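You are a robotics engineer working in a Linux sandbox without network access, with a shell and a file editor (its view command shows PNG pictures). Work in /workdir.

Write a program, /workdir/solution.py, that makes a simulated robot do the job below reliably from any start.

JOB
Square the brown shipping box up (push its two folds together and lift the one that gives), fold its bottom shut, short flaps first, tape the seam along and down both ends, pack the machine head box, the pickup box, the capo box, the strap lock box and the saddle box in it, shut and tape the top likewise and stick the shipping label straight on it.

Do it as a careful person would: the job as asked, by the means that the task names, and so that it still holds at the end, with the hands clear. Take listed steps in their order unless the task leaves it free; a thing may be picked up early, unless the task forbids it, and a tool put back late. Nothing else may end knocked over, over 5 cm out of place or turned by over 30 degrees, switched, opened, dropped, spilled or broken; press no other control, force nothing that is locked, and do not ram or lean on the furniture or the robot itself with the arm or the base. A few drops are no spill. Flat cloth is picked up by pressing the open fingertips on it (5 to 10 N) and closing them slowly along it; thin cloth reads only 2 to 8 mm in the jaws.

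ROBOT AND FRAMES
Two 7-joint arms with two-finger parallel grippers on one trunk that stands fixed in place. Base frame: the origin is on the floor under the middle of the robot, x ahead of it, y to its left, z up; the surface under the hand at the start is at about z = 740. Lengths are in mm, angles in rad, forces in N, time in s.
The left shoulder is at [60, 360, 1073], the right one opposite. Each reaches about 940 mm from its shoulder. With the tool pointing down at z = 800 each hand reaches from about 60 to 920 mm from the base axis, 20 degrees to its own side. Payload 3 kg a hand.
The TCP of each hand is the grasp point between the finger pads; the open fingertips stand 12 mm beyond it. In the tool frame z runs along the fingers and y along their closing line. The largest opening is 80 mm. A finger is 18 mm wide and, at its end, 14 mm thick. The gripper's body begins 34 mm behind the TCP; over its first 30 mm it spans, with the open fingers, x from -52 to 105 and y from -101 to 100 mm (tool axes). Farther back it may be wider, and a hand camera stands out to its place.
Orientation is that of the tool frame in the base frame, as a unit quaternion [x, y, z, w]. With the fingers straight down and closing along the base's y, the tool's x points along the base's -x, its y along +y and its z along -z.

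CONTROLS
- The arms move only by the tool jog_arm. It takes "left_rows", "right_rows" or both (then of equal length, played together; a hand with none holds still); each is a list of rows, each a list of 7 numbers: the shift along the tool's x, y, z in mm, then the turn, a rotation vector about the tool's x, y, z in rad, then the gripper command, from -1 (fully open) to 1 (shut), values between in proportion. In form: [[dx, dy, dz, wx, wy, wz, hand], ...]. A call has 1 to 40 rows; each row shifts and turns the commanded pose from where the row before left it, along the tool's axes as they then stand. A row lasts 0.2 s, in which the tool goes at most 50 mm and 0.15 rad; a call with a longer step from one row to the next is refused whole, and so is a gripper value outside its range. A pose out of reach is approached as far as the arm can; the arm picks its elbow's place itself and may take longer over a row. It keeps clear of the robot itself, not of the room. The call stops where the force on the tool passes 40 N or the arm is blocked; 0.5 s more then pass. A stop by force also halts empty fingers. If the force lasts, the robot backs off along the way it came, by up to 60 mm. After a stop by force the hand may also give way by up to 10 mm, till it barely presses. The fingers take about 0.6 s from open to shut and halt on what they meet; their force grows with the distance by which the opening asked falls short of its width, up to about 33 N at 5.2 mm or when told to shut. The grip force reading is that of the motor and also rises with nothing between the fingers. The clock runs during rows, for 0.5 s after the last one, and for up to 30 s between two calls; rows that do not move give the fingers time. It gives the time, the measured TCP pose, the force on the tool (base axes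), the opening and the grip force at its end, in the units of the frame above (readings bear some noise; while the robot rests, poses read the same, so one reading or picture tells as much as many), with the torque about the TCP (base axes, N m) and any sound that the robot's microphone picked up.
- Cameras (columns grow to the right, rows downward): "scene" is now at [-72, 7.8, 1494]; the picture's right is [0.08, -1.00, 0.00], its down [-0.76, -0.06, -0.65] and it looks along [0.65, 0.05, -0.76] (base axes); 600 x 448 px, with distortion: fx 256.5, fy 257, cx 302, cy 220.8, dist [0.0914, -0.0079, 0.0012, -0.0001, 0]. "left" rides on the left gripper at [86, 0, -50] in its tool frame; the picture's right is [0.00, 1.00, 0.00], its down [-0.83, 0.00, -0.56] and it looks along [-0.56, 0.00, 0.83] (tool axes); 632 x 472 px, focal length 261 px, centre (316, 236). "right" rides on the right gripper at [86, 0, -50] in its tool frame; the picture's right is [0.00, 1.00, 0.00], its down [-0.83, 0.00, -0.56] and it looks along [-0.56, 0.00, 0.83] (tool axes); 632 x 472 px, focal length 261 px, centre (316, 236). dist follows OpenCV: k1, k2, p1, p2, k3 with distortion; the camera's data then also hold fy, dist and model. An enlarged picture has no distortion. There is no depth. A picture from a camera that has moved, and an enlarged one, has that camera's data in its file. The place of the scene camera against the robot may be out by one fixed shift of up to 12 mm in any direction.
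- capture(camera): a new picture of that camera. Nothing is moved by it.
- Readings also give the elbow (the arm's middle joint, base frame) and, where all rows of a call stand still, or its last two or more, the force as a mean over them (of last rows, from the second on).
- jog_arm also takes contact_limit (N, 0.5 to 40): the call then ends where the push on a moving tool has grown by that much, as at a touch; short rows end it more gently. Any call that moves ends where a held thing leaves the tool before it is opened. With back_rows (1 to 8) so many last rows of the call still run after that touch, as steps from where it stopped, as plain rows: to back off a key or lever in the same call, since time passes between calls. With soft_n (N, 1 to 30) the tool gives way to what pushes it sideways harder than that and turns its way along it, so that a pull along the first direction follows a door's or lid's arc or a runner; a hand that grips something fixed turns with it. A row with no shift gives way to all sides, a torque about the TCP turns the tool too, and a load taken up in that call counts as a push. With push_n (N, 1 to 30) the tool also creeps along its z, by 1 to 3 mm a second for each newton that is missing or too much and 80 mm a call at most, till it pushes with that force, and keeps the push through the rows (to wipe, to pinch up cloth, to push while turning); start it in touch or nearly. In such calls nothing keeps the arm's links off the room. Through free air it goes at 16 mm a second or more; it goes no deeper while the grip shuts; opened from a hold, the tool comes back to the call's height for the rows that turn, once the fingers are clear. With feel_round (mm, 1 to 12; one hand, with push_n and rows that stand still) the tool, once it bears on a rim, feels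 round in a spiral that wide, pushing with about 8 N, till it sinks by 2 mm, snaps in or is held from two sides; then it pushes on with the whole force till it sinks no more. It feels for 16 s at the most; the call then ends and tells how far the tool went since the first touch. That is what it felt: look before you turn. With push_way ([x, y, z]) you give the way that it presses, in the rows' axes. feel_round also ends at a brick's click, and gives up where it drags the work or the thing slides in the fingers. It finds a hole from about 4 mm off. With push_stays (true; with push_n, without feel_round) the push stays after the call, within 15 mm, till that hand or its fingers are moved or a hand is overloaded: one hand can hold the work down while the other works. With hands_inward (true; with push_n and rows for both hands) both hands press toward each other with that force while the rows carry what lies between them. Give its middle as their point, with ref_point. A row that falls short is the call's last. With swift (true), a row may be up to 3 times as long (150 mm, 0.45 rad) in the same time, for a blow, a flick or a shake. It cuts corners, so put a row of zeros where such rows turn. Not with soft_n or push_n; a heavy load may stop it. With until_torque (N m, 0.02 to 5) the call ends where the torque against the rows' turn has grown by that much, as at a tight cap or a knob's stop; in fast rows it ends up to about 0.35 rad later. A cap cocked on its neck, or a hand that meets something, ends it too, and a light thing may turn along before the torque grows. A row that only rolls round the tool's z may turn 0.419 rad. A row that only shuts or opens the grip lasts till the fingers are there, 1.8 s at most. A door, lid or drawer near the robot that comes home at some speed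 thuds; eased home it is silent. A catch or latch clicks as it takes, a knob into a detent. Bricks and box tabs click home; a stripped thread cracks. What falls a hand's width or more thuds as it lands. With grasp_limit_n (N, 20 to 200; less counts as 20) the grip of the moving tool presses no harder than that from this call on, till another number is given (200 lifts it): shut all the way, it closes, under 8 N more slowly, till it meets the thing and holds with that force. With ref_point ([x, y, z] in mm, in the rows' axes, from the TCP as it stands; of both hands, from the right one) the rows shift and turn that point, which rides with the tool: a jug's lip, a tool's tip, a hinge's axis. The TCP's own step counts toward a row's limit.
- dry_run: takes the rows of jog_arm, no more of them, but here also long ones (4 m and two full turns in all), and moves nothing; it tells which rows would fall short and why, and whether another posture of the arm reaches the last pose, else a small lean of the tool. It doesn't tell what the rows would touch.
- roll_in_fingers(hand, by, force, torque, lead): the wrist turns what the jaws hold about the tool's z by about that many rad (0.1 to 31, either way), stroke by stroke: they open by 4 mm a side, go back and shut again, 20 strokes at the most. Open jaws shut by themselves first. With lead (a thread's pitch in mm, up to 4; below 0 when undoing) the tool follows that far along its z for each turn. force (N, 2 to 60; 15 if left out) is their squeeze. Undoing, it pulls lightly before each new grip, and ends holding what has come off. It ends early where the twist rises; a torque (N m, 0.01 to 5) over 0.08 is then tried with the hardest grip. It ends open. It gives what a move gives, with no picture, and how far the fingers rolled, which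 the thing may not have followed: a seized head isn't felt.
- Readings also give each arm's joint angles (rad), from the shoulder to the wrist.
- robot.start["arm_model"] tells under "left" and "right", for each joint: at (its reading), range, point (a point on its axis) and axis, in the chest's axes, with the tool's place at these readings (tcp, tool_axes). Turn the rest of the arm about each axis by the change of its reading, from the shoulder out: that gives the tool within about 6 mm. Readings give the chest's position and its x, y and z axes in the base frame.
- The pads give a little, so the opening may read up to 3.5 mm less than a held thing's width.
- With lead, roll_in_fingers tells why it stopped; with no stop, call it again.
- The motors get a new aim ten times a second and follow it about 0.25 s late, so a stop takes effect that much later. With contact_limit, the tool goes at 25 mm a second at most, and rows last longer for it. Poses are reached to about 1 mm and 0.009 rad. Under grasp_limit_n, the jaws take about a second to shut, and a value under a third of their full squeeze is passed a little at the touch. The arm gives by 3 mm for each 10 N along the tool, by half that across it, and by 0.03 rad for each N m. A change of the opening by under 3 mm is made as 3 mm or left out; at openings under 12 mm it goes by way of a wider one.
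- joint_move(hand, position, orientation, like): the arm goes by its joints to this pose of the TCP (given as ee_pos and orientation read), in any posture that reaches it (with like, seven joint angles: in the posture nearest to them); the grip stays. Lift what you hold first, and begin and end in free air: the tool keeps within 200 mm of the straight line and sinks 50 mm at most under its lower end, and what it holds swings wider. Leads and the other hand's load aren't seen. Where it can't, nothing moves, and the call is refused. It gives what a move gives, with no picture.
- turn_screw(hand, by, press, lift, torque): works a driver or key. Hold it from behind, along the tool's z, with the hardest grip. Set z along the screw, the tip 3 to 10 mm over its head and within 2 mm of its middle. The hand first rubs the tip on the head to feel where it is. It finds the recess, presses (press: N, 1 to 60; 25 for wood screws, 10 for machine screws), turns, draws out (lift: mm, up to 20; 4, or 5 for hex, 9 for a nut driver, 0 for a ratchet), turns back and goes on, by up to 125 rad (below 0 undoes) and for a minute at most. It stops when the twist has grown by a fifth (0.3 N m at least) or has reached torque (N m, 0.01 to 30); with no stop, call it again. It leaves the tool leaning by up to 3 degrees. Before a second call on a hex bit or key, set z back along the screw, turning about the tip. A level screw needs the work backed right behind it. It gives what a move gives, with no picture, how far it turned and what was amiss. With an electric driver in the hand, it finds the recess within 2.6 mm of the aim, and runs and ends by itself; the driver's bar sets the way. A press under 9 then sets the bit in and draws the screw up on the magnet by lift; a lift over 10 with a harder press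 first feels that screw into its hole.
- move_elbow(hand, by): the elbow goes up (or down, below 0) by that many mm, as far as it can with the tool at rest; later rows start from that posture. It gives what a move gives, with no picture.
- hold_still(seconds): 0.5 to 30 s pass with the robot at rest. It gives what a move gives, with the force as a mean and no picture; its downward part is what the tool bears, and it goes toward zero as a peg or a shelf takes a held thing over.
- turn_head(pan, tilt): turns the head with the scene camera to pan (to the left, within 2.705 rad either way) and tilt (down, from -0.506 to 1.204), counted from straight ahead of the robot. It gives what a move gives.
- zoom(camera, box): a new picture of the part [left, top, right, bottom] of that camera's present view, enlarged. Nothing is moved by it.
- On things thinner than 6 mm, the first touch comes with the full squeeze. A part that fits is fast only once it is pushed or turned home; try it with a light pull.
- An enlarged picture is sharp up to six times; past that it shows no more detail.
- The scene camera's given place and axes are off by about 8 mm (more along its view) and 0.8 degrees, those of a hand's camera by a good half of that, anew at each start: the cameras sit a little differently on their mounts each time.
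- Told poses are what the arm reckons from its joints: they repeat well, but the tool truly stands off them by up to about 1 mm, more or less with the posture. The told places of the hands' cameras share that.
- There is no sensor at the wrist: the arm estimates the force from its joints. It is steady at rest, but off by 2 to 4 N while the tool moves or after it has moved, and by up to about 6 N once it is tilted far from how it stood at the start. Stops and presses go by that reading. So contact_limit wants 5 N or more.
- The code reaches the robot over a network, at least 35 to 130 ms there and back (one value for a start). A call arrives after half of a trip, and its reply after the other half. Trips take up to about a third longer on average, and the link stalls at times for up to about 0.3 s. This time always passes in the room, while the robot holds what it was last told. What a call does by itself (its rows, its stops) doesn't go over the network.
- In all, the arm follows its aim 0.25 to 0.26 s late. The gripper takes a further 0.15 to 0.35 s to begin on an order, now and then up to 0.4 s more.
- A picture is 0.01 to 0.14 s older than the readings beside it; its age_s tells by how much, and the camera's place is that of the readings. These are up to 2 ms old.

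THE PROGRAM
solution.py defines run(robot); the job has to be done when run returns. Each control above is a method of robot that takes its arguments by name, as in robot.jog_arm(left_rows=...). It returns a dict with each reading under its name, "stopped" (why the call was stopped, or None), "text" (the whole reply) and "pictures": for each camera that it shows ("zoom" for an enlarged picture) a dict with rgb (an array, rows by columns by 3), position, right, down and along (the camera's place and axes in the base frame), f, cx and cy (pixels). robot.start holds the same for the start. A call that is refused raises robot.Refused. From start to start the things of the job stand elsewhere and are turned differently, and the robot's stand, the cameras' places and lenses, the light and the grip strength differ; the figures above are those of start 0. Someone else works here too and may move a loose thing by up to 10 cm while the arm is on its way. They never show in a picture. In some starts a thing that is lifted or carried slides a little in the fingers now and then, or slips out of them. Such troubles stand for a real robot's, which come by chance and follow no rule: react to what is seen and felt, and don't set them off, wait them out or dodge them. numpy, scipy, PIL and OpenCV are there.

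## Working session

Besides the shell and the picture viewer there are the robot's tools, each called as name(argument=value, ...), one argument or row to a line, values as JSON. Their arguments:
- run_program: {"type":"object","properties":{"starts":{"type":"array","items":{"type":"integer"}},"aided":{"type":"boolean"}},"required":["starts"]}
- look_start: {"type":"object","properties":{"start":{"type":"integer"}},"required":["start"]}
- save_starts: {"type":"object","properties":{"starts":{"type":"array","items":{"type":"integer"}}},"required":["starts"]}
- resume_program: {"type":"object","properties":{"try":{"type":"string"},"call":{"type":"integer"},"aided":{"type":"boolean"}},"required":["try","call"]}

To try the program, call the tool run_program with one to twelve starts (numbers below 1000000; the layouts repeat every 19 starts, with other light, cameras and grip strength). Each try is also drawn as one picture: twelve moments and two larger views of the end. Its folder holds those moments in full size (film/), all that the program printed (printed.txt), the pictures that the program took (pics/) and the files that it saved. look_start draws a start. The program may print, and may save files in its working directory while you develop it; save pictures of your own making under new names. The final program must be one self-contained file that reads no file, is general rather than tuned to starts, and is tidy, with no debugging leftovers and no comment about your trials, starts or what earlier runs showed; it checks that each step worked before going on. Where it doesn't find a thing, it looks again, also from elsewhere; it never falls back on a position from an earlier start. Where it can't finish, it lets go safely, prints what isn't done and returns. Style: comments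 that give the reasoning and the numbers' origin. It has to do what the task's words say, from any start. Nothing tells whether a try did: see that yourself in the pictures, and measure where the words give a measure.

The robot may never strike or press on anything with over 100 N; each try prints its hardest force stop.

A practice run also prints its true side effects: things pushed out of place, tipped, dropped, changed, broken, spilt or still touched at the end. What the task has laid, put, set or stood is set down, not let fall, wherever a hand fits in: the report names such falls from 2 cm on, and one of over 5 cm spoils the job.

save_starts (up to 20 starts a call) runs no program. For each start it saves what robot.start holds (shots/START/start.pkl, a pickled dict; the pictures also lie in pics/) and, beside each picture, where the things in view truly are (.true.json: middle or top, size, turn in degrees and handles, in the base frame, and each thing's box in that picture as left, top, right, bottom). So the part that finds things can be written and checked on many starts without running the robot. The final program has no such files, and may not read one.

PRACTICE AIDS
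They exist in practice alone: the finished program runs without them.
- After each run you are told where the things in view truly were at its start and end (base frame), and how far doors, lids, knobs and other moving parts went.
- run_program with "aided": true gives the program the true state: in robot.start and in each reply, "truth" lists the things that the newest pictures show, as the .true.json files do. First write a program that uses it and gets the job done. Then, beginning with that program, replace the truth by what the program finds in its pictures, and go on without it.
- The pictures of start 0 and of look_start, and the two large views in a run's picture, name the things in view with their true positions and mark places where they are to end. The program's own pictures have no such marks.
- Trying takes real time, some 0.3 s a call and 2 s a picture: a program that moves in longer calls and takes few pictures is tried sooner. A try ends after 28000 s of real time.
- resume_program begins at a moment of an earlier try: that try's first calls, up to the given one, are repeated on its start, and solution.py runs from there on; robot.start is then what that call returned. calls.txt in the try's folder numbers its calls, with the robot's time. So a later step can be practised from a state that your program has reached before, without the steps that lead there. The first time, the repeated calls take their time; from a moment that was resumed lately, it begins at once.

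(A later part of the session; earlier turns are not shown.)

```bash
cd /workdir && cat src/g_job.py
```

```text
# ---------------------------------------------------------------- the job

# Both arms reach the carton's ends and the gun's whole run only near this place, and with the seam
# about at the heading that best_heading gives. The clamp that turns it over needs a flatter one.
BEST_PLACE = np.array([515.0, 45.0, TABLE])
FLIP_HEADINGS = (-34, -38, -30, -26, -22)
SQUARING_OFFSETS, SQUARING_JAWS = (0, -25, 25), {"left": 40, "right": 10}
AMPLE = 0.15          # a reserve of the arms that leaves room for the carton to be a few mm off
WORK_RADIUS = 250.0   # how far from the carton's middle the hands come down as low as a small box
OPENED = 15.0         # the angle between the walls at which a finger fits under the upper flap
HOLDS = ((0, 40), (-40, 40), (40, 40), (0, 30), (0, 55))   # where, and at what lean, the carton is held aside
PIN_LEANS = (50, 45, 55, 40)   # of the hand that pins the label


def best_heading(point):
    return -46 - 0.11 * (point[0] - BEST_PLACE[0])


def folding(rim, side):
    return folding_short(rim, side) + folding_long(rim, side)


def pickings(box, hands):
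    """The ways to take a small box up, the plainest first."""
    return {(hand, side, pitch, yaw): picking(hand, goods_grip(box, side, pitch), yaw)
            for yaw in (0, 20, -20, 33, -33) for pitch in (0, 15, -15, 30, -30, 45, -45)
            for hand in hands for side in (1, -1)}


def goods_after(name):
    """For Room.supposing: without the small boxes whose turn is yet to come."""
    return dict.fromkeys(list(GOODS)[list(GOODS).index(name) + 1:])


def taping_held(rim, grip, hold):
    """The gun's run together with the left hand's two holds."""
    (before, *run), (over, down) = taping(rim, grip), holding(rim)
    return [{**over, **before}, down, *run[:5], over, *holding_aside(rim, *hold), *run[5:]]


# A thing in a hand: the tool's pose in the thing's frame, where the thing lay, and which way round the hand is on it.
Held = namedtuple("Held", "name hand grip home side")


class Job:
    """The steps of the job. Each looks again just before it touches, and checks what it has done."""

    def __init__(self, robot):
        self.rig = Rig(robot)
        self.sight = Sight(self.rig)
        self.room, self.things = self.rig.room, self.rig.room.things
        self.shear = FLAT
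        self.work = {}     # where the carton is yet to be shut, for each height of its rim
        self.spare = 0.0   # what the arms have to spare there
        self.gun_place = None   # where the gun is within reach and out of the way
        self.goods = dict(GOODS)   # the small boxes' sizes as they lie
        self.held = None   # the thing in a hand
        self.dropped = {}  # where those things belong that have slipped out of one

    def where(self, name):
        return self.things[name][0]

    def expect(self, name, pose=None, solids=None):
        """Notes what a step should have made of a thing; the next look starts from that."""
        self.things[name] = (pose or self.where(name), solids or self.things[name][1])

    def carry(self, hand, grip=None, balls=()):
        """Tells the planner what a hand holds: balls in the frame in which the tool's pose is grip."""
        self.rig.planner.arms[hand].load = [(*local(grip, ball[:3]), ball[3]) for ball in balls]

    def hold(self, name, hand, grip, balls, side=1):
        self.held = Held(name, hand, grip, self.dropped.pop(name, self.things.pop(name)[0]), side)
        self.carry(hand, grip, balls)

    def release(self, pose=None):
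        """Notes that the hand no longer holds its thing, and where that lies unless it is packed."""
        self.carry(self.held.hand)
        if pose:
            name = self.held.name
            self.things[name] = (pose, self.goods[name].solids() if name in GOODS else THINGS[name][0])
        self.held = None

    def approach(self, name, plan, keys, jaws):
        """Brings the hands before a thing for the best of the plans plan(*key), and looks at it from there.

        If the thing has been moved meanwhile, this starts over. Returns the key and the phases.
        """
        for _ in range(4):
            before = self.where(name)
            key = self.rig.ready({key: within(before, plan(*key)) for key in keys}, jaws, [name])
            if not self.sight.look(name):
                self.sight.seek(name)
            elif np.all(np.less(apart(before, self.where(name)), (15, 6))):
                phases = within(self.where(name), plan(*key))
                if not self.rig.unfit(phases):
                    return key, phases
        raise Failed(f"the {name} does not stay in its place")

    # ---- room to work in

    def reserve(self, name, plans, jaws):
        """What the arms would have to spare in the best of some plans on a thing."""
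        plans = {k: within(self.where(name), plan) for k, plan in enumerate(plans)}
        return self.rig.select(plans, jaws, [name], ample=AMPLE)[0]

    def reserve_at(self, pose, rim, to_beat=-1):
        """The least that the arms would have to spare in shutting the carton there, and in turning it over."""
        def reserves():
            self.expect(CARTON, solids=standing_carton(rim, upper=AJAR))
            yield self.reserve(TAPE_GUN, [fetching_gun(GUN_GRIP)], {"right": 50})
            if rim == BOTTOM_RIM:
                yield self.reserve(CARTON, [flipping(goal - heading(pose[1][:, 0])) for goal in FLIP_HEADINGS],
                                   {"left": 80, "right": 80})
            self.expect(CARTON, solids=standing_carton(rim))
            yield self.reserve(CARTON, [folding(rim, side) for side in (-1, 1)], {"left": 50, "right": 0})
            self.expect(CARTON, solids=standing_carton(rim, upper=SHUT))
            del self.things[TAPE_GUN]
            self.carry("right", GUN_GRIP, GUN_BALLS)
            yield self.reserve(CARTON, [taping_held(rim, SAGGED_GRIP, hold) for hold in HOLDS],
                               {"left": 80, "right": HANDLE_WIDTH})

        least = 9
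        with self.room.supposing({CARTON: (pose, standing_carton(rim))}):
            for reserve in reserves():
                least = min(least, reserve)
                if least <= to_beat:
                    break
        self.carry("right")
        return least

    def work_place(self, rim):
        """A free place for the carton at which the arms can shut it, and what they have to spare there."""
        ranked = []
        for point in grid(BEST_PLACE, 120, 24):
            for turn in (0, -4, 4):
                pose = spot(point, best_heading(point) + turn)
                space = self.room.space(pose, (END, SIDE), [CARTON])
                # The corners sweep 25 when it is turned, and a hand wants 80. One corner may jut over the bench's edge.
                if space > 25 and self.room.inside(point) > 120:
                    ranked.append((np.linalg.norm(point - BEST_PLACE) + 4 * abs(turn) + max(0, 80 - space) / 2, pose))
        best = (None, -1)
        for tried, (_, pose) in enumerate(sorted(ranked, key=lambda r: r[0])[:24]):
            best = max(best, (pose, self.reserve_at(pose, rim, best[1] + 0.05)), key=lambda b: b[1] - 0.06 * (b is not best))
            if best[1] > AMPLE - 0.03 * tried:   # the longer the search, the less will do
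                break
        return best

    def squaring_reserve(self):
        return 9 if self.shear > OPENED else self.reserve(CARTON, [squaring(offset) for offset in SQUARING_OFFSETS], SQUARING_JAWS)

    def gun_places(self):
        """Where the gun lies, then free places close by, those farthest from the work first.

        Within 38 mm and 18 degrees it still counts as being in its place.
        """
        home, middle, places = self.where(TAPE_GUN), spot((-141.5, 50.5, 0)), []
        for way in range(0, 360, 45):
            for turn in (0, -18, 18):
                pose = compose(home, compose(middle, compose(spot(38 * rot(Z, way) @ X, turn), inverse(middle))))
                gaps = [self.room.gaps(place(pose, s.pose[0] + s.edges(20)[0]), 0, [BENCH, TAPE_GUN]).min() for s in GUN]
                if min(gaps) > 8 and self.room.inside(place(pose, GUN[2].pose[0])) > 0:
                    places.append((np.linalg.norm(place(pose, GUN[0].pose[0]) - BEST_PLACE) - abs(turn), pose))
        return [home] + [pose for _, pose in sorted(places, key=lambda p: -p[0])]

    def make_room(self):
        """Chooses where the carton is to be shut, and clears the gun and the small boxes out of the way.

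        What lies behind that place can only be reached as long as the carton is flat.
        """
        options = []
        for pose in self.gun_places():
            with self.room.supposing({TAPE_GUN: (pose, GUN), **dict.fromkeys(GOODS)}):
                least = min(self.squaring_reserve(), self.reserve(TAPE_GUN, [fetching_gun(GUN_GRIP)], {"right": 50}))
                if least > 0 or least > -1 and not options:
                    work, reserves = zip(*(self.work_place(rim) for rim in (BOTTOM_RIM, TOP_RIM)))
                    options.append((min(least, *reserves), pose, work))
                    if max(option[0] for option in options) > 0.1 - 0.1 * len(options) or len(options) == 6:
                        break
        self.spare, self.gun_place, work = max(options, key=lambda option: option[0], default=(-1, None, None))
        if self.spare <= -1:
            raise Failed("there is no free place at which the arms can shut the carton")
        self.work = dict(zip((BOTTOM_RIM, TOP_RIM), work))
        if self.gun_place is not self.where(TAPE_GUN):
            self.drag_gun(self.gun_place)
        self.clear_goods()

    def clear_goods(self):
        for name in GOODS:
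            if name in self.things and self.in_the_way(name):
                self.pick(name, ["left"] if self.picking_reserve(name, ["left"]) > 0 else HANDS)
                self.set_down()

    def picking_reserve(self, name, hands=HANDS):
        box = self.goods[name]
        return self.reserve(name, pickings(box, hands).values(), dict.fromkeys(HANDS, goods_jaws(box)))

    def in_the_way(self, name):
        """Whether a small box would hinder the work on the carton, or be harder to take from beside that."""
        gap = min(self.things[name][1][0].gaps(local(self.where(name), work[0] + 10 * Z)) for work in self.work.values())
        packed = dict.fromkeys(list(GOODS)[:list(GOODS).index(name)])
        with self.room.supposing({CARTON: (self.work[TOP_RIM], standing_carton(TOP_RIM)), **packed}):
            later = self.picking_reserve(name)
        if gap < np.hypot(END, SIDE) + 30 or later < AMPLE and later < self.picking_reserve(name) - 0.2:
            return True
        with self.room.supposing(goods_after(name)):
            enough = min(self.spare - 0.1, AMPLE)
            return self.squaring_reserve() < enough or (gap < WORK_RADIUS and BOTTOM_RIM in self.work
                                                        and self.reserve_at(self.work[BOTTOM_RIM], BOTTOM_RIM) < enough)

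    # ---- the carton

    def open_carton(self):
        rig = self.rig
        if self.shear > OPENED:   # by a try that was cut short
            return
        _, (over, near, down, push, away) = self.approach(
            CARTON, squaring, [(offset,) for offset in SQUARING_OFFSETS], SQUARING_JAWS)
        rig.move(chain([over, near]))
        rig.move(down, contact_limit=12)
        rig.move(push)
        rig.move(away)
        self.see_opening()
        if self.shear <= OPENED:
            raise Failed(f"the carton's walls only opened by {self.shear:.0f} degrees")

    def see_opening(self):
        self.shear, = self.sight.find(CARTON, lying_carton, [(30,), (45,), (15,), (FLAT,)])

    def stand_bottom_up(self):
        rig = self.rig
        keys = [(nearer, pitch, yaw, side) for nearer in (0, 70) for pitch in (20, 30)
                for yaw, side in ((0, 1), (0, -1), (20, 1), (-20, -1))]
        (nearer, *_), (before, grasp, turned, stood, away) = self.approach(
            CARTON, lambda *key: standing_up(self.shear, *key), keys, {"right": 60})
        rig.move(chain([before, grasp]), step=25)
        if not rig.take({"right": BOARD}):
            raise Failed("the flap is not in the fingers")
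        rig.move(turned, step=20, turn=0.08)
        rig.move(stood, step=5)
        rig.grip({"right": 30})
        rig.move(away)
        self.expect(CARTON, compose(self.where(CARTON), spot((HALF_LONG + HALF_SHORT * cos(self.shear), -nearer, 0))))
        self.see_shear(BOTTOM_RIM, self.shear)

    def see_shear(self, rim, guess):
        self.expect(CARTON, solids=standing_carton(rim, guess))
        self.shear, = self.sight.find(CARTON, lambda shear: standing_carton(rim, shear), [(guess,), (guess - 15,), (guess + 15,)])

    def set_square(self, rim, beyond):
        rig, work = self.rig, self.work[rim]
        _, (over, down, racked, stood, away) = self.approach(
            CARTON, lambda *sides: overbending(rim, self.shear, beyond, compose(inverse(self.where(CARTON)), work), sides),
            [(1, 1), (1, -1), (-1, 1), (-1, -1)], {"left": 50, "right": 50})
        rig.move(chain([over, down]), step=25)
        if not rig.take({"left": BOARD, "right": BOARD}):
            raise Failed("the short flaps are not in the fingers")
        rig.move(racked, step=20, turn=0.1)
        rig.move(stood)
        rig.grip({"left": 40, "right": 40})
        rig.move(away)
        self.expect(CARTON, work)
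        self.see_shear(rim, 90)
        if abs(self.shear - 90) > 5:
            raise Failed(f"the carton's walls rest at {self.shear:.0f} degrees")

    def fold_flaps(self, rim):
        """Folds the upper end's flaps, the short ones first."""
        rig = self.rig
        (side,), (over, down, bend, *_) = self.approach(
            CARTON, lambda side: folding(rim, side), [(-1,), (1,)], {"left": 50, "right": 0})
        rig.move(chain([over, down]), step=25)
        if not rig.take({"left": BOARD}):
            raise Failed("the short flap is not in the fingers")
        rig.move(bend, step=8, turn=0.06)
        self.unrack(rim)
        push, hook, across, inward, roll, lift, *rest = within(self.where(CARTON), folding(rim, side))[3:]
        rig.move(push, step=8)
        rig.grip({"left": 80})
        rig.move(hook, step=10)
        rig.move(across, step=25, jaws={"right": 40})
        rig.move(inward, step=15)
        if not rig.take({"right": BOARD}):
            raise Failed("the long flap is not in the fingers")
        rig.move(roll, step=10, turn=0.06)
        rig.move(lift, step=25)
        self.expect(CARTON, solids=standing_carton(rim, upper=(85, 85, 0, 0)))
        rig.ready({0: rest}, {}, [CARTON], stay=["right"])
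        _, down, hook, leave, flat, away = rest
        rig.move(down, step=20)
        rig.move(hook, step=8)
        rig.grip({"right": 12})
        rig.move(leave, step=15)
        rig.move(flat, step=10, last=GENTLY)
        rig.move(away, step=20)
        if self.see_long_flaps(rim, AJAR) < 20:
< truncated lines 298-354 >
        rig.move(lift)
        self.expect(TAPE_GUN, goal)
        self.sight.find(TAPE_GUN)

    def take_gun(self):
        rig = self.rig
        strayed = apart(self.where(TAPE_GUN), self.gun_place)[0] > 15
        if strayed and self.reserve(TAPE_GUN, [fetching_gun(GUN_GRIP)], {"right": 50}) < 0.1:
            self.drag_gun(self.gun_place)
        _, (over, near, down, lift) = self.approach(TAPE_GUN, lambda: fetching_gun(GUN_GRIP), [()], {"right": 50})
        rig.move(chain([over, near]))
        rig.move(down, contact_limit=12)
        if not rig.take({"right": HANDLE_WIDTH}):
            raise Failed("the tape gun is not in the fingers")
        self.hold(TAPE_GUN, "right", SAGGED_GRIP, GUN_BALLS)
        rig.move(lift, step=20)

    def put_gun_back(self):
        rig = self.rig
        _, near, down, away = phases = within(self.held.home, fetching_gun(GUN_GRIP))
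        rig.ready({0: phases}, {}, self.things)   # the gun fits between them, as it came from there
        rig.move(near, step=25)
        rig.move(down, step=GENTLY)
        rig.grip({"right": 50})
        self.release(self.held.home)
        rig.move(away, step=25)

    def tape_seam(self, rim):
        rig = self.rig
        self.take_gun()
        for _ in range(3):
            hold, (over, down, *_) = self.approach(
                CARTON, lambda *hold: taping_held(rim, self.held.grip, hold), HOLDS, {"left": 80})
            carton, grip = self.where(CARTON), self.sight.held(TAPE_GUN, "right", GUN, self.held.grip)
            self.held = self.held._replace(grip=grip)
            if not rig.unfit(within(carton, taping_held(rim, grip, hold))):
                break
        else:
            raise Failed("the tape gun does not stay put in the fingers")

        def go(phase, step):
            """Tells whether tape came off the roll, as it does when it sticks."""
            rig.heard = ""
            rig.move(within(carton, taping(rim, grip))[phase], step=step, turn=0.08)
            return "rip" in rig.heard

        def dab_till(sound, way, most=8):
            """Weak jaws are prised open by a steady push on the roller; they do bear a short one."""
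            stop = rig.aim["right"]
            for deeper in range(3, most + 1, 5):
                if sound not in rig.heard:
                    rig.move({"right": [shifted(stop, by * carton[1] @ way) for by in (-10, -10, deeper, deeper)]}, step=14)
            return sound in rig.heard

        def along_wall(phases, way):
            """What was heard at each stop, with a "+" where the tape took and a "|" where it snapped."""
            marks = ""
            for phase in phases:
                go(phase, 5)
                dab_till("rip", way)
                marks += re.sub(r"\++", "+", "".join("+|"[sound == "snap"] for sound in re.findall("rip|snap", rig.heard)))
            return marks

        rig.move(chain([over, down]), step=12, last=GENTLY)
        self.expect(CARTON, solids=standing_carton(rim, upper=SHUT))
        seated, near = rig.opening("right"), along_wall((1, 2, 3), -X)
        go(4, 5)
        carton = shifted(carton, (4 + TOP_GIVE - rig.press("right", -Z, 10, 20)) * Z)   # the top as it is felt
        top = [go(5, 6) and "snap" not in rig.heard]
        rig.move({"left": over["left"]}, step=25)
        plans = {key: within(carton, taping_held(rim, grip, key))[8:] for key in (hold, *HOLDS)}
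        rig.set_elbow("right", plans[hold])
        over, down, *_ = plans[rig.ready(plans, {}, [CARTON], stay=["right"])]
        rig.move(down, step=15, last=GENTLY)
        top.append(go(6, 10) and "snap" not in rig.heard)
        far = along_wall((7, 8, 9), X)
        grip = (grip[0], rot(Z, PRISING * max(0, rig.opening("right") - seated)) @ grip[1])
        go(10, 4)
        dab_till("snap", X, 13)   # the blade has to bear on the wall
        go(11, 8)
        rig.move(over)
        self.put_gun_back()
        # Only the piece that runs over the top counts on the walls, and it has to reach two of the stops.
        if not all(top) or not near.endswith("++") or not far.startswith("++"):
            raise Failed("the tape has not stuck all the way")
        if self.see_long_flaps(rim, SHUT) < 80:
            raise Failed("the tape does not hold the flaps down")

    # ---- the goods

    def pick(self, name, hands=HANDS):
        """Takes a small box up. Tells whether the hand holds it upright and in line, as it does if it can."""
        rig, box = self.rig, self.goods[name]
        plans = pickings(box, hands)
        (hand, side, pitch, yaw), (over, near, down, lift) = self.approach(
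            name, lambda *key: plans[key], plans, dict.fromkeys(HANDS, goods_jaws(box)))
        rig.move(chain([over, near]))
        rig.move(down, contact_limit=8)
        in_line = rig.take({hand: box.width}, 20)
        if not -5 < rig.opening(hand) - box.width < 24:   # so much more it reads when askew
            raise Failed(f"the {name} is not in the fingers")
        balls = [(along * (box.length / 2 - 25), 0, box.height / 2, 32) for along in (-1, 0, 1)]
        self.hold(name, hand, goods_grip(box, side, pitch), balls, side)
        rig.move(lift, step=25)
        return in_line and pitch == yaw == 0

    def free_place(self):
        """A place for the held box off the work, where the hand can take it upright; failing that, its old one."""
        name, hand, grip, home, side = self.held
        box, ranked = self.goods[name], []
        handy = np.array([520, 380 if hand == "left" else -330, TABLE])
        for point in grid(handy, 320):
            if self.room.inside(point) > box.length / 2 + 25 and all(
                    np.linalg.norm(point - work[0]) > WORK_RADIUS + box.length / 2 for work in self.work.values()):
                for yaw in range(0, 360, 45):
                    # The open fingers need room at its long sides.
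                    space = self.room.space(spot(point, yaw), (box.length / 2, box.width / 2 + 15))
                    ranked += [(np.linalg.norm(point - handy) / 8 - min(50, space), spot(point, yaw))] * int(space > 16)
        places = [pose for _, pose in sorted(ranked, key=lambda r: r[0])]
        plan, arm = picking(hand, grip) + picking(hand, goods_grip(box, side))[:3], self.rig.planner.arms[hand]
        for _ in range(12):
            with self.room.supposing({"work": (self.work[TOP_RIM], standing_carton(TOP_RIM))}):
                _, key, _ = self.rig.select({k: within(pose, plan) for k, pose in enumerate(places[:200])},
                                            {hand: goods_jaws(box)})
            if key is None:
                break
            pose, load, arm.load = places.pop(key), arm.load, []
            with self.room.supposing({name: (pose, box.solids()), **goods_after(name)}):
                reserve, arm.load = self.squaring_reserve(), load
            if reserve > min(self.spare, 0) - 0.2:
                return pose
        return home

    def set_down(self):
        rig, (name, hand, grip, *_), pose = self.rig, self.held, self.free_place()
        _, near, down, lift = phases = within(pose, picking(hand, grip))
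        rig.ready({0: phases}, {})
        rig.move(near, step=25)
        rig.move(down, step=4, contact_limit=6, may_stop=True)
        rig.grip({hand: self.goods[name].width + 24})
        self.release(pose)
        rig.move(lift, step=25)

    def see_lie(self, name):
        """A small box that has slipped out of the fingers may lie on its side; it is then packed like that."""
        form = (lambda angle: GOODS[name].tipped(angle).solids(), [(0,), (90,)])
        self.sight.find(name, *form)
        point = self.where(name)[0]
        self.sight.face("left" if point[1] > 0 else "right", point, 0)   # the head alone can't tell width from height
        angle, = self.sight.find(name, *form)
        self.goods[name] = GOODS[name].tipped(90 if angle > 45 else 0)
        self.expect(name, solids=self.goods[name].solids())

    def pack(self, name):
        """The two large boxes go to the carton's ends, on its short flaps; the others are piled up between them."""
        rig, box, number = self.rig, self.goods[name], list(GOODS).index(name)
        end = (-1, 1, 0, 0, 0)[number]
        floor = 2 * BOARD if end else BOARD + sum(below.height for below in list(self.goods.values())[2:number])
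        if not self.pick(name):   # only an upright hand fits into the carton
            self.set_down()
            if not self.pick(name):
                raise Failed(f"the {name} cannot be taken squarely")
        hand = self.held.hand
        leans = [end * lean for lean in (11, 6, 16)] if end else (0, 8, -8)
        keys = [(side, lean) for lean in leans for side in (1, -1)]
        _, (over, near, down, *shove, away) = self.approach(
            CARTON, lambda *key: stowing(box, hand, end, floor, *key), keys, {})
        rig.move(chain([over, near]), step=15)
        rig.move(down, step=4, contact_limit=5, may_stop=True)
        if not rig.holds(hand, box.width):
            raise Failed(f"the {name} has left the fingers")
        rig.grip({hand: box.width + 10})
        self.release()
        if end:
            rig.move(shove[0], step=15)
            rig.grip({hand: 0})
            rig.move(shove[1], step=6)
            rig.grip({hand: 80})
            rig.move(shove[2], step=6)
            rig.grip({hand: 50})
        rig.move(away, step=25)

    # ---- the label

    def peel_label(self):
        rig = self.rig
        # The hand has to lay it the same way round as it took it, or the glue would face up.
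        side = max((1, -1), key=lambda side: min(
            self.reserve(SHIPPING_LABEL, [peeling(side)], {"right": 40}),
            self.reserve(CARTON, [laying(side, lean) for lean in PIN_LEANS], {"left": 50, "right": 0})))
        _, (over, near, *pinch, peel) = self.approach(SHIPPING_LABEL, peeling, [(side,)], {"right": PEELING_JAWS[0]})
        feeder = self.where(SHIPPING_LABEL)
        self.expect(SHIPPING_LABEL, solids=LOOSE_LABEL)
        rig.move(chain([over, near]), step=20)
        for phase, jaws in zip(pinch, PEELING_JAWS):
            rig.move(phase, step=3, jaws={"right": jaws})
        rig.grip({"right": 0})
        self.hold(SHIPPING_LABEL, "right", ORIGIN, [(0, 0, 60, 55), (0, 0, 95, 50)], side)
        self.things[FEEDER] = (feeder, LABEL[1:])
        rig.move(peel, step=5)
        if rig.opening("right") < 0.15:   # between the pads it reads 0.2 or more, but it may also hang by its glue
            with self.room.supposing({FEEDER: None, SHIPPING_LABEL: (feeder, LOOSE_LABEL)}):
                still_there = self.sight.look(SHIPPING_LABEL)
            if still_there:
                self.release()
                del self.things[FEEDER]
                self.things[SHIPPING_LABEL] = (still_there.pose(), LOOSE_LABEL)
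                raise Failed("the label has stayed on its feeder")

    def lay_label(self):
        rig = self.rig
        if not self.held:
            self.peel_label()
        keys = [(self.held.side, lean) for lean in PIN_LEANS]
        _, (over, near, laid, pin, leave, away) = self.approach(CARTON, laying, keys, {"left": 50})
        rig.move(chain([over, near]), step=15)
        rig.move(laid, step=4, turn=0.05)
        rig.move(pin, step=15, last=GENTLY)
        rig.grip({"right": 20})
        self.release()
        rig.move(leave, step=6)
        rig.move(away, step=20)

    def press_label(self):
        rig = self.rig
        _, (_, *dabs, away) = self.approach(CARTON, dabbing, [(1,), (-1,)], {"right": 40})
        for above, down in zip(dabs[::2], dabs[1::2]):
            rig.move(above)
            rig.move(down, step=GENTLY)
            rig.press("right", -Z, 8, 14)
            rig.move(above)
        rig.move(away)
        self.things[SHIPPING_LABEL] = (compose(self.where(CARTON), spot(LABEL_PLACE + 0.5 * Z)), LABEL[:1])
        rig.park()
        if not self.sight.look(SHIPPING_LABEL):
            raise Failed("the label is not to be seen on the carton")
        askew = apart(self.where(SHIPPING_LABEL), self.where(CARTON))[1]
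        if askew > 5:
            print(f"The label sits askew by {askew:.0f} degrees.")

    # ---- the whole

    def steps(self):
        """The job as (what is done, method, arguments)."""
        return [("find the things", self.sight.survey),
                ("make room", self.make_room),
                ("open the flat carton", self.open_carton),
                ("stand it bottom up", self.stand_bottom_up),
                ("set it square", self.set_square, BOTTOM_RIM, 134),
                ("fold its bottom shut", self.fold_flaps, BOTTOM_RIM),
                ("tape its bottom", self.tape_seam, BOTTOM_RIM),
                ("turn it over", self.turn_over),
                ("set it back in its place", self.set_square, TOP_RIM, 90),
                *((f"pack the {name}", self.pack, name) for name in GOODS),
                ("fold its top shut", self.fold_flaps, TOP_RIM),
                ("tape its top", self.tape_seam, TOP_RIM),
                ("lay the label on it", self.lay_label),
                ("press the label down", self.press_label)]

    def review(self, failed):
        """Someone else works here too: if things have been moved, or a step has failed, the way is cleared again."""
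        for name in GOODS.keys() & self.dropped.keys():
            self.see_lie(name)
            del self.dropped[name]
        if self.work and failed and self.shear <= OPENED:
            self.see_opening()
        if self.work and (self.sight.look_round() or failed):
            (self.clear_goods if self.shear > OPENED else self.make_room)()

    def let_go(self):
        """Gets the hands off the work after a step has gone wrong, and puts down what they hold."""
        rig = self.rig
        rig.reply = rig.robot.hold_still(seconds=1)   # emptied jaws take a moment to shut
        if self.held and self.held.name != SHIPPING_LABEL and rig.opening(self.held.hand) < 10:
            self.dropped[self.held.name] = self.held.home
            self.release(self.held.home)   # it is sought when it is next wanted
        for hand in ("right", "left"):
            rig.back_off(hand, holding=bool(self.held) and hand == self.held.hand)
        if self.held and self.held.name != SHIPPING_LABEL:
            (self.put_gun_back if self.held.name == TAPE_GUN else self.set_down)()
        rig.park()

    def do(self, what, step, *arguments):
        """Tries a step up to four times; tells whether it is done."""
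        troubles = (Failed, self.rig.robot.Refused)
        for tried in range(4):
            try:
                if tried:
                    self.let_go()
                self.review(failed=tried > 0)
                step(*arguments)
                return True
            except troubles as trouble:
                print(f"Could not {what}: {trouble}.")
        with suppress(*troubles):
            self.let_go()
        return False
```

```bash
cd /workdir && sed -n 296,356p src/g_job.py && cat src/h_run.py
```

```text
        rig.move(away, step=20)
        if self.see_long_flaps(rim, AJAR) < 20:
            raise Failed("a long flap has not stayed bent")

    def unrack(self, rim):
        """Draws the end that the left hand holds sideways till the walls are square; the other end stays by its friction.

        The flap twists between the leaning pads as it is bent. Racked by 3 degrees, the walls jam the other flap.
        """
        seen = self.sight.look(CARTON, lambda shear: standing_carton(rim, shear, (FIRST_BEND, 0, 0, 0)), [(90,)])
        if seen:
            rack = seen.values[6] - 90
            half_way = -HALF_LONG * sin(rack) * seen.pose()[1][:, 1]
            self.rig.move({"left": [shifted(self.rig.aim["left"], 2 * half_way)]}, step=GENTLY)
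            self.expect(CARTON, compose(shifted(seen.pose(), half_way), spot((0, 0, 0), rack)))
        self.expect(CARTON, solids=standing_carton(rim))

    def see_long_flaps(self, rim, expected):
        """The lesser angle of the upper long flaps."""
        self.expect(CARTON, solids=standing_carton(rim, upper=expected))
        guesses = [expected[2:], *((angle, angle) for angle in (60, 25, 0))]
        return min(self.sight.find(CARTON, lambda *angles: standing_carton(rim, upper=(*expected[:2], *angles)), guesses))

    def turn_over(self):
        rig = self.rig
        now = heading(self.where(CARTON)[1][:, 0])
        (yaw,), (over, near, align, *_) = self.approach(
            CARTON, flipping, [(goal - now,) for goal in FLIP_HEADINGS], {"left": 80, "right": 80})
        rig.move(chain([over, near]), step=20)
        rig.move(align, step=4)
        # As it swings into line it also slides along its seam; clamped off its middle, it would drag on the bench.
        self.expect(CARTON, compose(self.where(CARTON), spot((0, 0, 0), yaw)))
        seen = self.sight.look(CARTON)
        level, clamp, turned, down, away = phases = within(self.where(CARTON), flipping(0))[3:]
        if not seen or rig.unfit(phases):
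            raise Failed("the carton has not swung into line between the hands")
        rig.move(level, step=10)
        rig.move(clamp, step=4)
        rig.move(turned, step=20, turn=0.1)
        rig.move(down, step=5)
        rig.move(away, step=10)
        self.expect(CARTON, solids=standing_carton(TOP_RIM))
        self.shear = 90.0
        self.sight.find(CARTON)
        del self.work[BOTTOM_RIM]

    # ---- the tape

    def drag_gun(self, goal):
        rig = self.rig
        keys = [(along, pitch, side) for along in (-190, -235, -275) for pitch in (0, -20, 20) for side in (1, -1)]
        _, (over, near, down, drag, lift) = self.approach(
            TAPE_GUN, lambda *key: dragging_gun(compose(inverse(self.where(TAPE_GUN)), goal), *key), keys, {"right": 50})
        rig.move(chain([over, near]))
        rig.move(down, contact_limit=12)
        if not rig.take({"right": HANDLE_WIDTH}):
            raise Failed("the tape gun is not in the fingers")
        rig.move(drag, step=6, turn=0.04)
        rig.grip({"right": 50})
        rig.move(lift)
        self.expect(TAPE_GUN, goal)


def run(robot):
    job = Job(robot)
    steps = job.steps()
    while steps and job.do(*steps[0]):
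        del steps[0]
    if steps:
        print("Not done:", ", ".join(what for what, *_ in steps) + ".")
```

```bash
cd /workdir && cat src/c_rig.py
```

```text
# ---------------------------------------------------------------- driving the robot

ROW_STEP, ROW_TURN = 45.0, 0.14   # a little under the limits of a row
GENTLY = 3.5                      # the step at which a hand lands; at 12 the arm's swing alone strikes with 40 N
PARKED = {"left": np.array([0.1, -1.1, 0.0, 2.65, 0.0, 1.55, 0.1]),
          "right": np.array([-0.5, -1.1, 0.0, 2.65, 0.0, 1.55, -0.5])}


class Rig:
    """Moves the hands along poses in the base frame and keeps the latest readings."""

    def __init__(self, robot):
        self.robot, self.reply = robot, robot.start
        self.room = Room()
        self.planner = Planner(robot.start, self.room)
        # Rows count from the commanded pose, which under load is not the measured one.
        self.aim = {hand: self.pose(hand) for hand in HANDS}
        self.jaws = {hand: self.opening(hand) for hand in HANDS}
        self.heard = ""   # the sounds since a step last began to listen

    def pose(self, hand):
        return (np.array(self.reply[hand + "_ee_pos"], float),
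                Rotation.from_quat(self.reply[hand + "_orientation"]).as_matrix())

    def force(self, hand):
        return np.array(self.reply[hand + "_contact_force"], float)

    def opening(self, hand):
        return float(self.reply[hand + "_grip_width"])

    def joints(self):
        return {hand: np.array(self.reply[hand + "_joint angles"], float) for hand in HANDS}

    def play(self, rows, **options):
        """Plays rows {hand: rows}, 40 to a call; returns why it stopped, or None."""
        for i in range(0, len(next(iter(rows.values()))), 40):
            self.reply = self.robot.jog_arm(**{hand + "_rows": r[i:i + 40] for hand, r in rows.items()}, **options)
            self.heard += self.reply.get("heard", "")
            if self.reply["stopped"]:
                break
        return self.reply["stopped"]

    def move(self, paths, step=ROW_STEP, turn=ROW_TURN, last=None, jaws=None, may_stop=False, **options):
        """Takes the hands through waypoints {hand: poses}, opened to jaws {hand: mm}.

        step and turn are the most for one row, which lasts 0.2 s; last is the step on the last leg.
        """
        self.jaws.update(jaws or {})
        dense, _ = densify({hand: [self.aim[hand]] + p for hand, p in paths.items()}, step, turn, last)
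        rows = {}
        for hand, poses in dense.items():
            self.planner.guard(hand, self.joints()[hand], poses)
            grip = float(np.clip(1 - self.jaws[hand] / 40, -1, 1))
            rows[hand] = [[*map(float, a[1].T @ (b[0] - a[0])), *map(float, turn_between(a[1], b[1])), grip]
                          for a, b in zip([self.aim[hand]] + poses, poses)]
        stopped = self.play(rows, **options)
        for hand, poses in dense.items():
            off = np.linalg.norm(poses[-1][0] - self.pose(hand)[0])
            askew = np.linalg.norm(turn_between(poses[-1][1], self.pose(hand)[1]))
            if not stopped and (off > 20 or askew > 0.15):   # more than the arm gives under 40 N
                stopped = f"the {hand} hand fell short by {off:.0f} mm and {askew:.2f} rad"
        for hand, poses in dense.items():
            self.aim[hand] = self.pose(hand) if stopped else poses[-1]
            self.planner.arms[hand].opening = self.opening(hand)
        if stopped and not may_stop:
            raise Failed(stopped)
        return stopped

    def grip(self, jaws, **options):
        """Sets the openings {hand: mm} with the tools at rest, and waits for the fingers."""
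        self.move({hand: [self.aim[hand]] * 3 for hand in jaws}, jaws=jaws, may_stop=True, **options)

    def take(self, widths, squeeze=200):
        """Shuts the hands on things {hand: width}; tells whether each holds something that wide."""
        self.grip({hand: 0 for hand in widths}, grasp_limit_n=squeeze)
        return all(self.holds(hand, width) for hand, width in widths.items())

    def holds(self, hand, width):
        # The pads give by up to 3.5 mm; empty jaws read nothing.
        return max(width - 5, 0.6) < self.opening(hand) < width + 4

    def press(self, hand, way, force, most):
        """Edges a hand along a way until it pushes with that force; returns how far it went.

        The force is estimated from the joints and is only steady at rest, with an offset that depends
        on the last move. So it is read between steps, against its value after the first of them.
        """
        start, gone, idle = self.aim[hand], 1.5, None
        while gone <= most:
            self.move({hand: [shifted(start, gone * way)] * 2})
            idle = self.force(hand) if idle is None else idle
            missing = force - (idle - self.force(hand)) @ way
            if missing < 0.1 * force:
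                return gone
            gone += float(np.clip(0.35 * missing, 1.5, 3.0))   # the arm gives by 0.3 mm or more for each N
        raise Failed(f"the {hand} hand met nothing to press on")

    def back_off(self, hand, holding):
        """Gets a hand clear of whatever it is at: an empty one opens and draws back, then it rises."""
        for stroke in range(6):
            centres, radii, link = self.planner.arms[hand].balls(self.joints()[hand][None])
            if self.room.gaps(centres[:, link > 4], radii[link > 4]).min() > ARM_GAP:
                break
            first = stroke == 0 and not holding
            with suppress(Failed):
                if first:
                    self.grip({hand: min(80, self.opening(hand) + 20)})
                way = -self.aim[hand][1][:, 2] if first else Z
                self.move({hand: [shifted(self.aim[hand], 45 * way)]}, step=15, may_stop=True)

    def leg(self, hand, q, pose=None, splits=2):
        """One joint move to the posture q; a move that the robot refuses is tried in halves."""
        p, R = pose or self.planner.arms[hand].pose(q)
        try:
            self.reply = self.robot.joint_move(hand=hand, position=p.tolist(), like=q.tolist(),
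                                               orientation=Rotation.from_matrix(R).as_quat().tolist())
        except self.robot.Refused:
            return (splits > 0 and self.leg(hand, (self.joints()[hand] + q) / 2, None, splits - 1)
                    and self.leg(hand, q, pose, splits - 1))
        self.aim[hand] = self.pose(hand) if self.reply["stopped"] else (p, R)
        if self.reply["stopped"]:
            raise Failed(self.reply["stopped"])
        return True

    def swing(self, hand, goal, pose=None):
        """Goes by the joints, through free air, into the posture goal, which reaches pose; tells whether it could."""
        for attempt in range(5):
            way = self.planner.way(hand, self.joints(), goal, direct=attempt == 0)
            if way is None:
                break
            chain = [self.joints()[hand]]
            for q in way:   # short legs, so that the robot's own way is the one that was checked
                chain += list(np.linspace(chain[-1], q, 2 + int(np.abs(q - chain[-1])[:6].max() / 1.0))[1:])
            if all(self.leg(hand, q, pose if q is chain[-1] else None) for q in chain[1:]):
                # The robot leans towards a posture of its own by some 0.1 rad, more than the longest plans allow.
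                # Asked for as much on the other side, it lands on the goal.
                off = goal - self.joints()[hand]
                if pose and 0.03 < np.abs(off).max() < 0.4:
                    self.leg(hand, goal + off, pose, splits=0)
                return True
        return False

    def swing_each(self, goals):
        """Takes the arms to their goals {hand: (posture, pose)}, in that order unless one is in the other's way.

        Returns those that found no way.
        """
        waiting = list(goals)
        while hand := next((hand for hand in waiting if self.swing(hand, *goals[hand])), None):
            waiting.remove(hand)
        return waiting

    def parking(self, hands):
        """The goals that fold idle arms back over their own bases, out of the other's way and the head camera's."""
        return {hand: (PARKED[hand], None) for hand in hands if np.abs(self.joints()[hand] - PARKED[hand]).max() > 0.25}

    def park(self, hands=HANDS):
        if self.swing_each(self.parking(hands)):
            raise Failed("there is no free way for the arms")

    def select(self, plans, jaws, touch=(), stay=(), ample=0.3):
        """Of the plans {key: phases}, the first that has room to spare, else the roomiest: (reserve, key, postures).

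        jaws are the openings that the plans begin with. Hands in stay keep their posture; an arm that
        has no part in a plan is taken as parked.
        """
        best = (-9, None, None)
        for key, phases in plans.items():
            now = {hand: q if hand in stay or hand in chain(phases) else PARKED[hand]
                   for hand, q in self.joints().items()}
            for hand in HANDS:
                self.planner.arms[hand].opening = jaws.get(hand, self.opening(hand))
            start = {**{hand: poses[:1] for hand, poses in phases[0].items()},
                     **{hand: [self.aim[hand]] for hand in stay if hand in chain(phases)}}
            spare, postures = self.planner.choose([start, dict(phases[0]), *phases[1:]], now, touch, stay)
            if spare > best[0]:
                best = (spare, key, postures)
            if spare > ample:
                break
        for hand in HANDS:
            self.planner.arms[hand].opening = self.opening(hand)
        return best

    def unfit(self, phases):
        """The arms that cannot play a plan from the postures they are in; the left one, till it begins afresh."""
        afresh = next((k for k, phase in enumerate(phases) if k and isinstance(phase, Afresh)), None)
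        paths = {hand: [self.aim[hand]] + [pose for phase in part for pose in phase.get(hand, [])]
                 for hand, part in zip(HANDS, (phases[:afresh], phases))}
        return [hand for hand, poses in paths.items() if poses[1:] and self.planner.arms[hand].follow(
            self.joints()[hand][None], densify({hand: poses}, 30, 0.12)[0][hand])[1] < -0.8]

    def set_elbow(self, hand, phases):
        """Raises or lowers an elbow, with the tool at rest, if the arm then has more to spare in a plan."""
        arm, now = self.planner.arms[hand], self.joints()[hand][None]
        poses = densify({hand: [self.aim[hand]] * 2 + chain(phases)[hand]}, 30, 0.12)[0][hand]
        tracks, reserve = arm.follow(now + np.outer([0, -0.2, 0.2, -0.4, 0.4], arm.elbow_way(now, poses[0])), poses)
        if reserve[0] < min(0.5, reserve.max() - 0.2):
            turns, shifts = arm.frames(tracks[[0, reserve.argmax()], 0])
            was, goal = (turns[:, 2] @ arm.points[3] + shifts[:, 2])[:, 2]
            self.reply = self.robot.move_elbow(hand=hand, by=float(goal - was))

    def ready(self, plans, jaws, touch=(), stay=()):
        """Brings the hands to the start of the best plan, in postures that serve for all of it; returns its key."""
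        for arm in self.planner.arms.values():
            arm.shunned = np.zeros((0, 7))
        for attempt in range(5):
            _, key, postures = self.select(plans, jaws, touch, stay)
            if postures is None or attempt == 4:
                raise Failed("no posture of the arms serves for the move")
            first, now = plans[key][0], self.joints()
            hands = [hand for hand in HANDS if hand in first and hand not in stay]
            if (self.planner.mutual(postures["left"][None], now["right"][None])
                    < self.planner.mutual(now["left"][None], postures["right"][None])):
                hands.reverse()   # the arm whose goal is not in the other's way goes first
            goals = {**self.parking(hand for hand in HANDS if hand not in (*stay, *chain(plans[key]))),
                     **{hand: (postures[hand], first[hand][0]) for hand in hands}}
            amiss = self.swing_each(goals) or [hand for hand in self.unfit(plans[key]) if hand not in stay]
            if not amiss:
                break
            for hand in amiss:
                self.planner.arms[hand].shunned = np.vstack([self.planner.arms[hand].shunned, postures[hand]])
        change = {hand: width for hand, width in jaws.items()
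                  if hand in hands and abs(width - self.jaws[hand]) > 1}
        if change:
            self.grip(change)
        return key
```

```bash
cd /workdir && grep -n "== step" runs/103_start95/trace.txt; awk '/== step 5/,0' runs/103_start95/trace.txt | cut -c1-200 | tail -n +1 | grep -v "^ *#[0-9]* \(capture\|zoom\|turn_head\)" | head -90
```

```text
1:== step 0 at call 0, clock 0, real 0: find the things
17:== step 1 at call 37, clock 48, real 110: make room
28:== step 2 at call 52, clock 96, real 397: open the flat carton
37:== step 3 at call 76, clock 149, real 471: stand it bottom up
49:== step 4 at call 105, clock 181, real 526: set it square
61:== step 5 at call 129, clock 209, real 587: fold its bottom shut
86:== step 6 at call 169, clock 274, real 712: tape its bottom
== step 5 at call 129, clock 209, real 587: fold its bottom shut
   plan (-1,) 0.5
   223 #141 key = self.ready({key: within(befo l F[-0.7  1.5 -0.1] d[0.2 0.3 0.3] T-0.04 w50.4 | r F[-3.8  0.4  1.5] d[-0.  -0.3 -0. ] T-0.01 w0.0
   look #144 carton slr share 0.85 of 3293 moved [-0.1 -0.3] -0.1  ERR [-0.6 -1.4] 0.6 BOX [455.0, -21.0, 877.0] y-42.0 t90 lw:89.6 rw:89.6 3s
   226 #145 move(chain([over, down]), step=25) l F[0.7 1.1 1.9] d[ 0.1  0.4 -0.7] T-0.06 w50.4 | r F[-2.9 -1.5  0.3] d[-0.2 -0.2 -0. ] T0.22 w0.0
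   228 #146 if not take({"left": BOARD}):      l F[0.7 1.3 1.5] d[ 0.3  0.6 -0. ] T-0.02 w3.3
   231 #147 move(bend, step=8, turn=0.06)      l F[-0.3  0.5  4.1] d[ 0.7 -0.3  0.2] T-0.26 w3.3
   look #150 carton slr share 0.90 of 2199 moved [1.7 1.1] 1.7 [88.4] ERR [ 1.4 -0.5] -0.0 BOX [459.0, -22.0, 877.0] y-41.0 t90 lbf:31.8 lw:88.5 rw:88.5 3s
   233 #151 self.move({"left": [shifted(self.a l F[0.2 0.5 1.5] d[ 0.2 -0.3  0.1] T-0.41 w3.3
   239 #152 move(push, step=8)                 r F[-1.1 -1.2  8. ] d[-0.4  0.4  3.6] T0.04 w0.0
   241 #153 grip({"left": 80})                 l F[0.5 2.  0.2] d[-0.1  0.2  0. ] T-0.13 w79.5 | r F[-2.  -1.9  7.3] d[-0.2  0.4  2.3] T0.13 w0.0
   246 #154 move(hook, step=10)                l F[-1.2  1.3  6.6] d[ 1.2 -0.4  1.7] T0.03 w79.5
   248 #155 move(across, step=25, jaws={"right l F[0.4 1.1 5.7] d[ 1.2 -0.5  1.5] T-0.10 w79.5 | r F[-2.4  0.   1.9] d[-0.1  0.2  0.4] T0.18 w39.9
   250 #156 move(inward, step=15)              l F[0.5 1.  5.5] d[ 1.2 -0.5  1.4] T-0.11 w79.5 | r F[-2.1 -2.3  0.2] d[ 0.2 -0.1  0.6] T0.14 w39.9
   252 #157 if not take({"right": BOARD}):     l F[-0.6  0.8  6.1] d[ 1.  -0.8  1.5] T-0.07 w79.5 | r F[-2.  -2.  -0.6] d[0.3 0.1 0.8] T0.22 w3.3
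   257 #158 move(roll, step=10, turn=0.06)     l F[-0.1  0.4  5.4] d[ 1.4 -0.7  1.5] T-0.17 w79.5 | r F[-2.9 -2.4  3.5] d[-0.4 -0.7  0.2] T-0.19 w3.3
   259 #159 move(lift, step=25)                l F[-0.3  0.8 -0.1] d[ 0.3  0.  -0. ] T-0.10 w79.5
   plan 0 1.1
   264 #161 move(down, step=20)                l F[-0.3  1.6  0.2] d[ 0.2  0.  -0.1] T-0.15 w79.5
   268 #162 move(hook, step=8)                 l F[ 0.   0.5 10.9] d[ 0.3 -0.8  4.8] T0.26 w79.8
   269 #163 grip({"right": 12})                l F[ 0.3  1.  10.9] d[ 0.3 -0.8  4.9] T0.25 w80.1 | r F[-3.2 -1.7  1.8] d[-0.5 -0.3  0.1] T-0.02 w12.3
   271 #164 move(leave, step=15)               l F[-0.3  0.  11.3] d[ 0.1 -1.   4.9] T0.25 w80.1 | r F[-3.6 -0.8  0.8] d[-0.3 -1.   0.2] T0.08 w12.3
   273 #165 move(flat, step=10, last=GENTLY)   l F[-1.8  0.6 13.1] d[ 1.1 -1.9  7.7] T-0.09 w78.3
   274 #166 move(away, step=20)                l F[-0.4  2.  -1.9] d[ 0.  -0.8 -0.8] T-0.29 w79.5
   look #169 carton slr share 0.78 of 3101 moved [3.  0.2] 0.7 [41.2 41.9] ERR [-0.6 -1.8] -0.1 BOX [461.0, -21.0, 877.0] y-42.0 t90 bbf:41.6 fbf:41.5 lbf:87.2 lw:89.4 rbf:87.2 rw:89.4 7s
== step 6 at call 169, clock 274, real 712: tape its bottom
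   plan () 1.5
   293 #183 key = self.ready({key: within(befo r F[ 0.8 -0.3 -0.3] d[-0.3 -0.2 -0.1] T0.19 w50.4
   look #186 tape gun slr share 0.92 of 2126 moved [-0.7 -0.5] -0.0  ERR [-0.3 -2.1] 0.2  2s
   295 #187 move(chain([over, near]))          r F[-0.8 -2.7 -1.6] d[-0.1  0.   0. ] T-0.11 w50.4
   297 #188 move(down, contact_limit=12)       r F[-2.5 -0.9  4.5] d[-0.9 -0.2  1.1] T0.14 w50.4
   299 #189 if not take({"right": HANDLE_WIDTH r F[-2.2 -1.4  3.5] d[-0.4 -0.3  1.2] T0.13 w21.9
   301 #190 move(lift, step=20)                r F[-0.2 -2.6 -6.2] d[ 0.2 -0.3  0.7] T0.15 w21.9
   plan (0, 40) 0.2
   posture off by 0.18
   plan None -9.0
Could not tape its bottom: no posture of the arms serves for the move.
   plan 0 1.5
   334 #202 move(near, step=25)                r F[-1.4 -2.2 -4.8] d[ 0.5 -0.2  0.2] T0.13 w21.9
   337 #203 move(down, step=GENTLY)            r F[ 0.  -1.  -2.6] d[-0.4 -0.1  1.3] T0.09 w21.9
   338 #204 grip({"right": 50})                r F[-0.3 -2.8  2.8] d[-0.3  0.   1.6] T0.24 w50.1
   340 #205 move(away, step=25)                r F[-2.2 -1.6 -1.4] d[-0.8 -0.2 -0.1] T0.06 w50.1
   plan () 1.5
   look #221 tape gun slr share 0.94 of 2163 moved [-0.4 -0.5] -0.0  ERR [-1.1 -1.7] 0.3  3s
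   361 #222 move(chain([over, near]))          r F[-0.1 -1.8 -1.2] d[-0.  -0.  -0.6] T-0.13 w50.1
   364 #223 move(down, contact_limit=12)       r F[-2.4 -1.9  4.8] d[-0.4  0.6  1.6] T0.13 w50.1
   365 #224 if not take({"right": HANDLE_WIDTH r F[-1.2  0.1  3.1] d[-0.2  0.7  1.1] T0.15 w21.9
   367 #225 move(lift, step=20)                r F[-1.3  0.5 -5.8] d[-0.2 -0.3  0. ] T-0.17 w21.9
   plan (0, 40) 0.2
   posture off by 0.20
   plan None -9.0
Could not tape its bottom: no posture of the arms serves for the move.
   plan 0 1.5
   405 #241 move(near, step=25)                r F[-0.6  0.9 -6.2] d[-0.2 -0.1  0.7] T-0.10 w21.9
   408 #242 move(down, step=GENTLY)            r F[ 0.8 -1.1 -3.2] d[-0.3 -0.1  1. ] T0.24 w21.9
   410 #243 grip({"right": 50})                r F[ 0.4 -0.8  2.2] d[0.2 0.1 2. ] T0.10 w50.1
   412 #244 move(away, step=25)                r F[-0.7 -0.6 -0.7] d[-0.9  0.4 -0.3] T0.06 w50.1
   plan () 1.5
   look #261 tape gun slr share 0.93 of 2137 moved [-0.4 -0.4] -0.0  ERR [-1.1 -2.4] -0.1  3s
   436 #262 move(chain([over, near]))          r F[-2.3  0.8  0.7] d[-0.3 -0.2 -0.6] T-0.40 w50.1
   438 #263 move(down, contact_limit=12)       r F[-2.1 -1.9  4.7] d[-2.  -0.2  1.1] T0.24 w50.1
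   440 #264 if not take({"right": HANDLE_WIDTH r F[-1.  -0.6  3.5] d[-1.2 -0.3  1.2] T0.17 w21.9
   443 #265 move(lift, step=20)                r F[-0.6 -1.6 -5.3] d[ 0.4 -0.3  0.2] T0.09 w21.9
   plan (0, 40) 0.2
   posture off by 0.19
   plan None -9.0
Could not tape its bottom: no posture of the arms serves for the move.
   plan 0 1.5
   481 #280 move(near, step=25)                r F[ 0.4  0.2 -5.3] d[0.  0.2 0.5] T0.14 w21.9
   484 #281 move(down, step=GENTLY)            r F[ 0.3 -0.3 -1.4] d[-0.1  0.   1.3] T0.18 w21.9
   486 #282 grip({"right": 50})                r F[0.  0.1 3.9] d[ 0.1 -0.2  1.4] T-0.04 w50.1
   488 #283 move(away, step=25)                r F[ 0.2 -1.4  0.7] d[-0.8  0.4 -0.2] T0.08 w50.1
   plan () 1.5
   look #300 tape gun slr share 0.93 of 2149 moved [-0.2 -0.5] -0.0  ERR [-1.1 -1.7] -0.0  3s
   511 #301 move(chain([over, near]))          r F[-0.8 -2.   0.1] d[-0.5  0.2 -0.3] T-0.07 w50.1
   513 #302 move(down, contact_limit=12)       r F[-3.6 -2.4  5.2] d[-0.4  0.1  1.3] T0.04 w50.1
   515 #303 if not take({"right": HANDLE_WIDTH r F[ 0.2 -0.7  4.7] d[-0.3 -0.   1. ] T0.27 w21.9
   517 #304 move(lift, step=20)                r F[-0.8 -0.5 -4.4] d[-0.2 -0.1  0.3] T-0.00 w21.9
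   plan (0, 40) 0.2
   posture off by 0.37
   posture off by 0.18
   plan None -9.0
Could not tape its bottom: no posture of the arms serves for the move.
   plan 0 1.5
   posture off by 0.38
   553 #319 move(near, step=25)                r F[ 0.1 -0.6 -4.8] d[-0.6 -0.  -0.3] T0.07 w21.9
   556 #320 move(down, step=GENTLY)            r F[ 0.  -1.5 -0.9] d[-1.  -0.2  1.1] T0.30 w21.9
   558 #321 grip({"right": 50})                r F[ 0.7 -0.3  2.8] d[-0.6 -0.2  2.1] T0.23 w50.1
   560 #322 move(away, step=25)                r F[-1.   1.  -1.2] d[-1.6 -0.2 -0.5] T-0.05 w50.1
FAILED step 6
```

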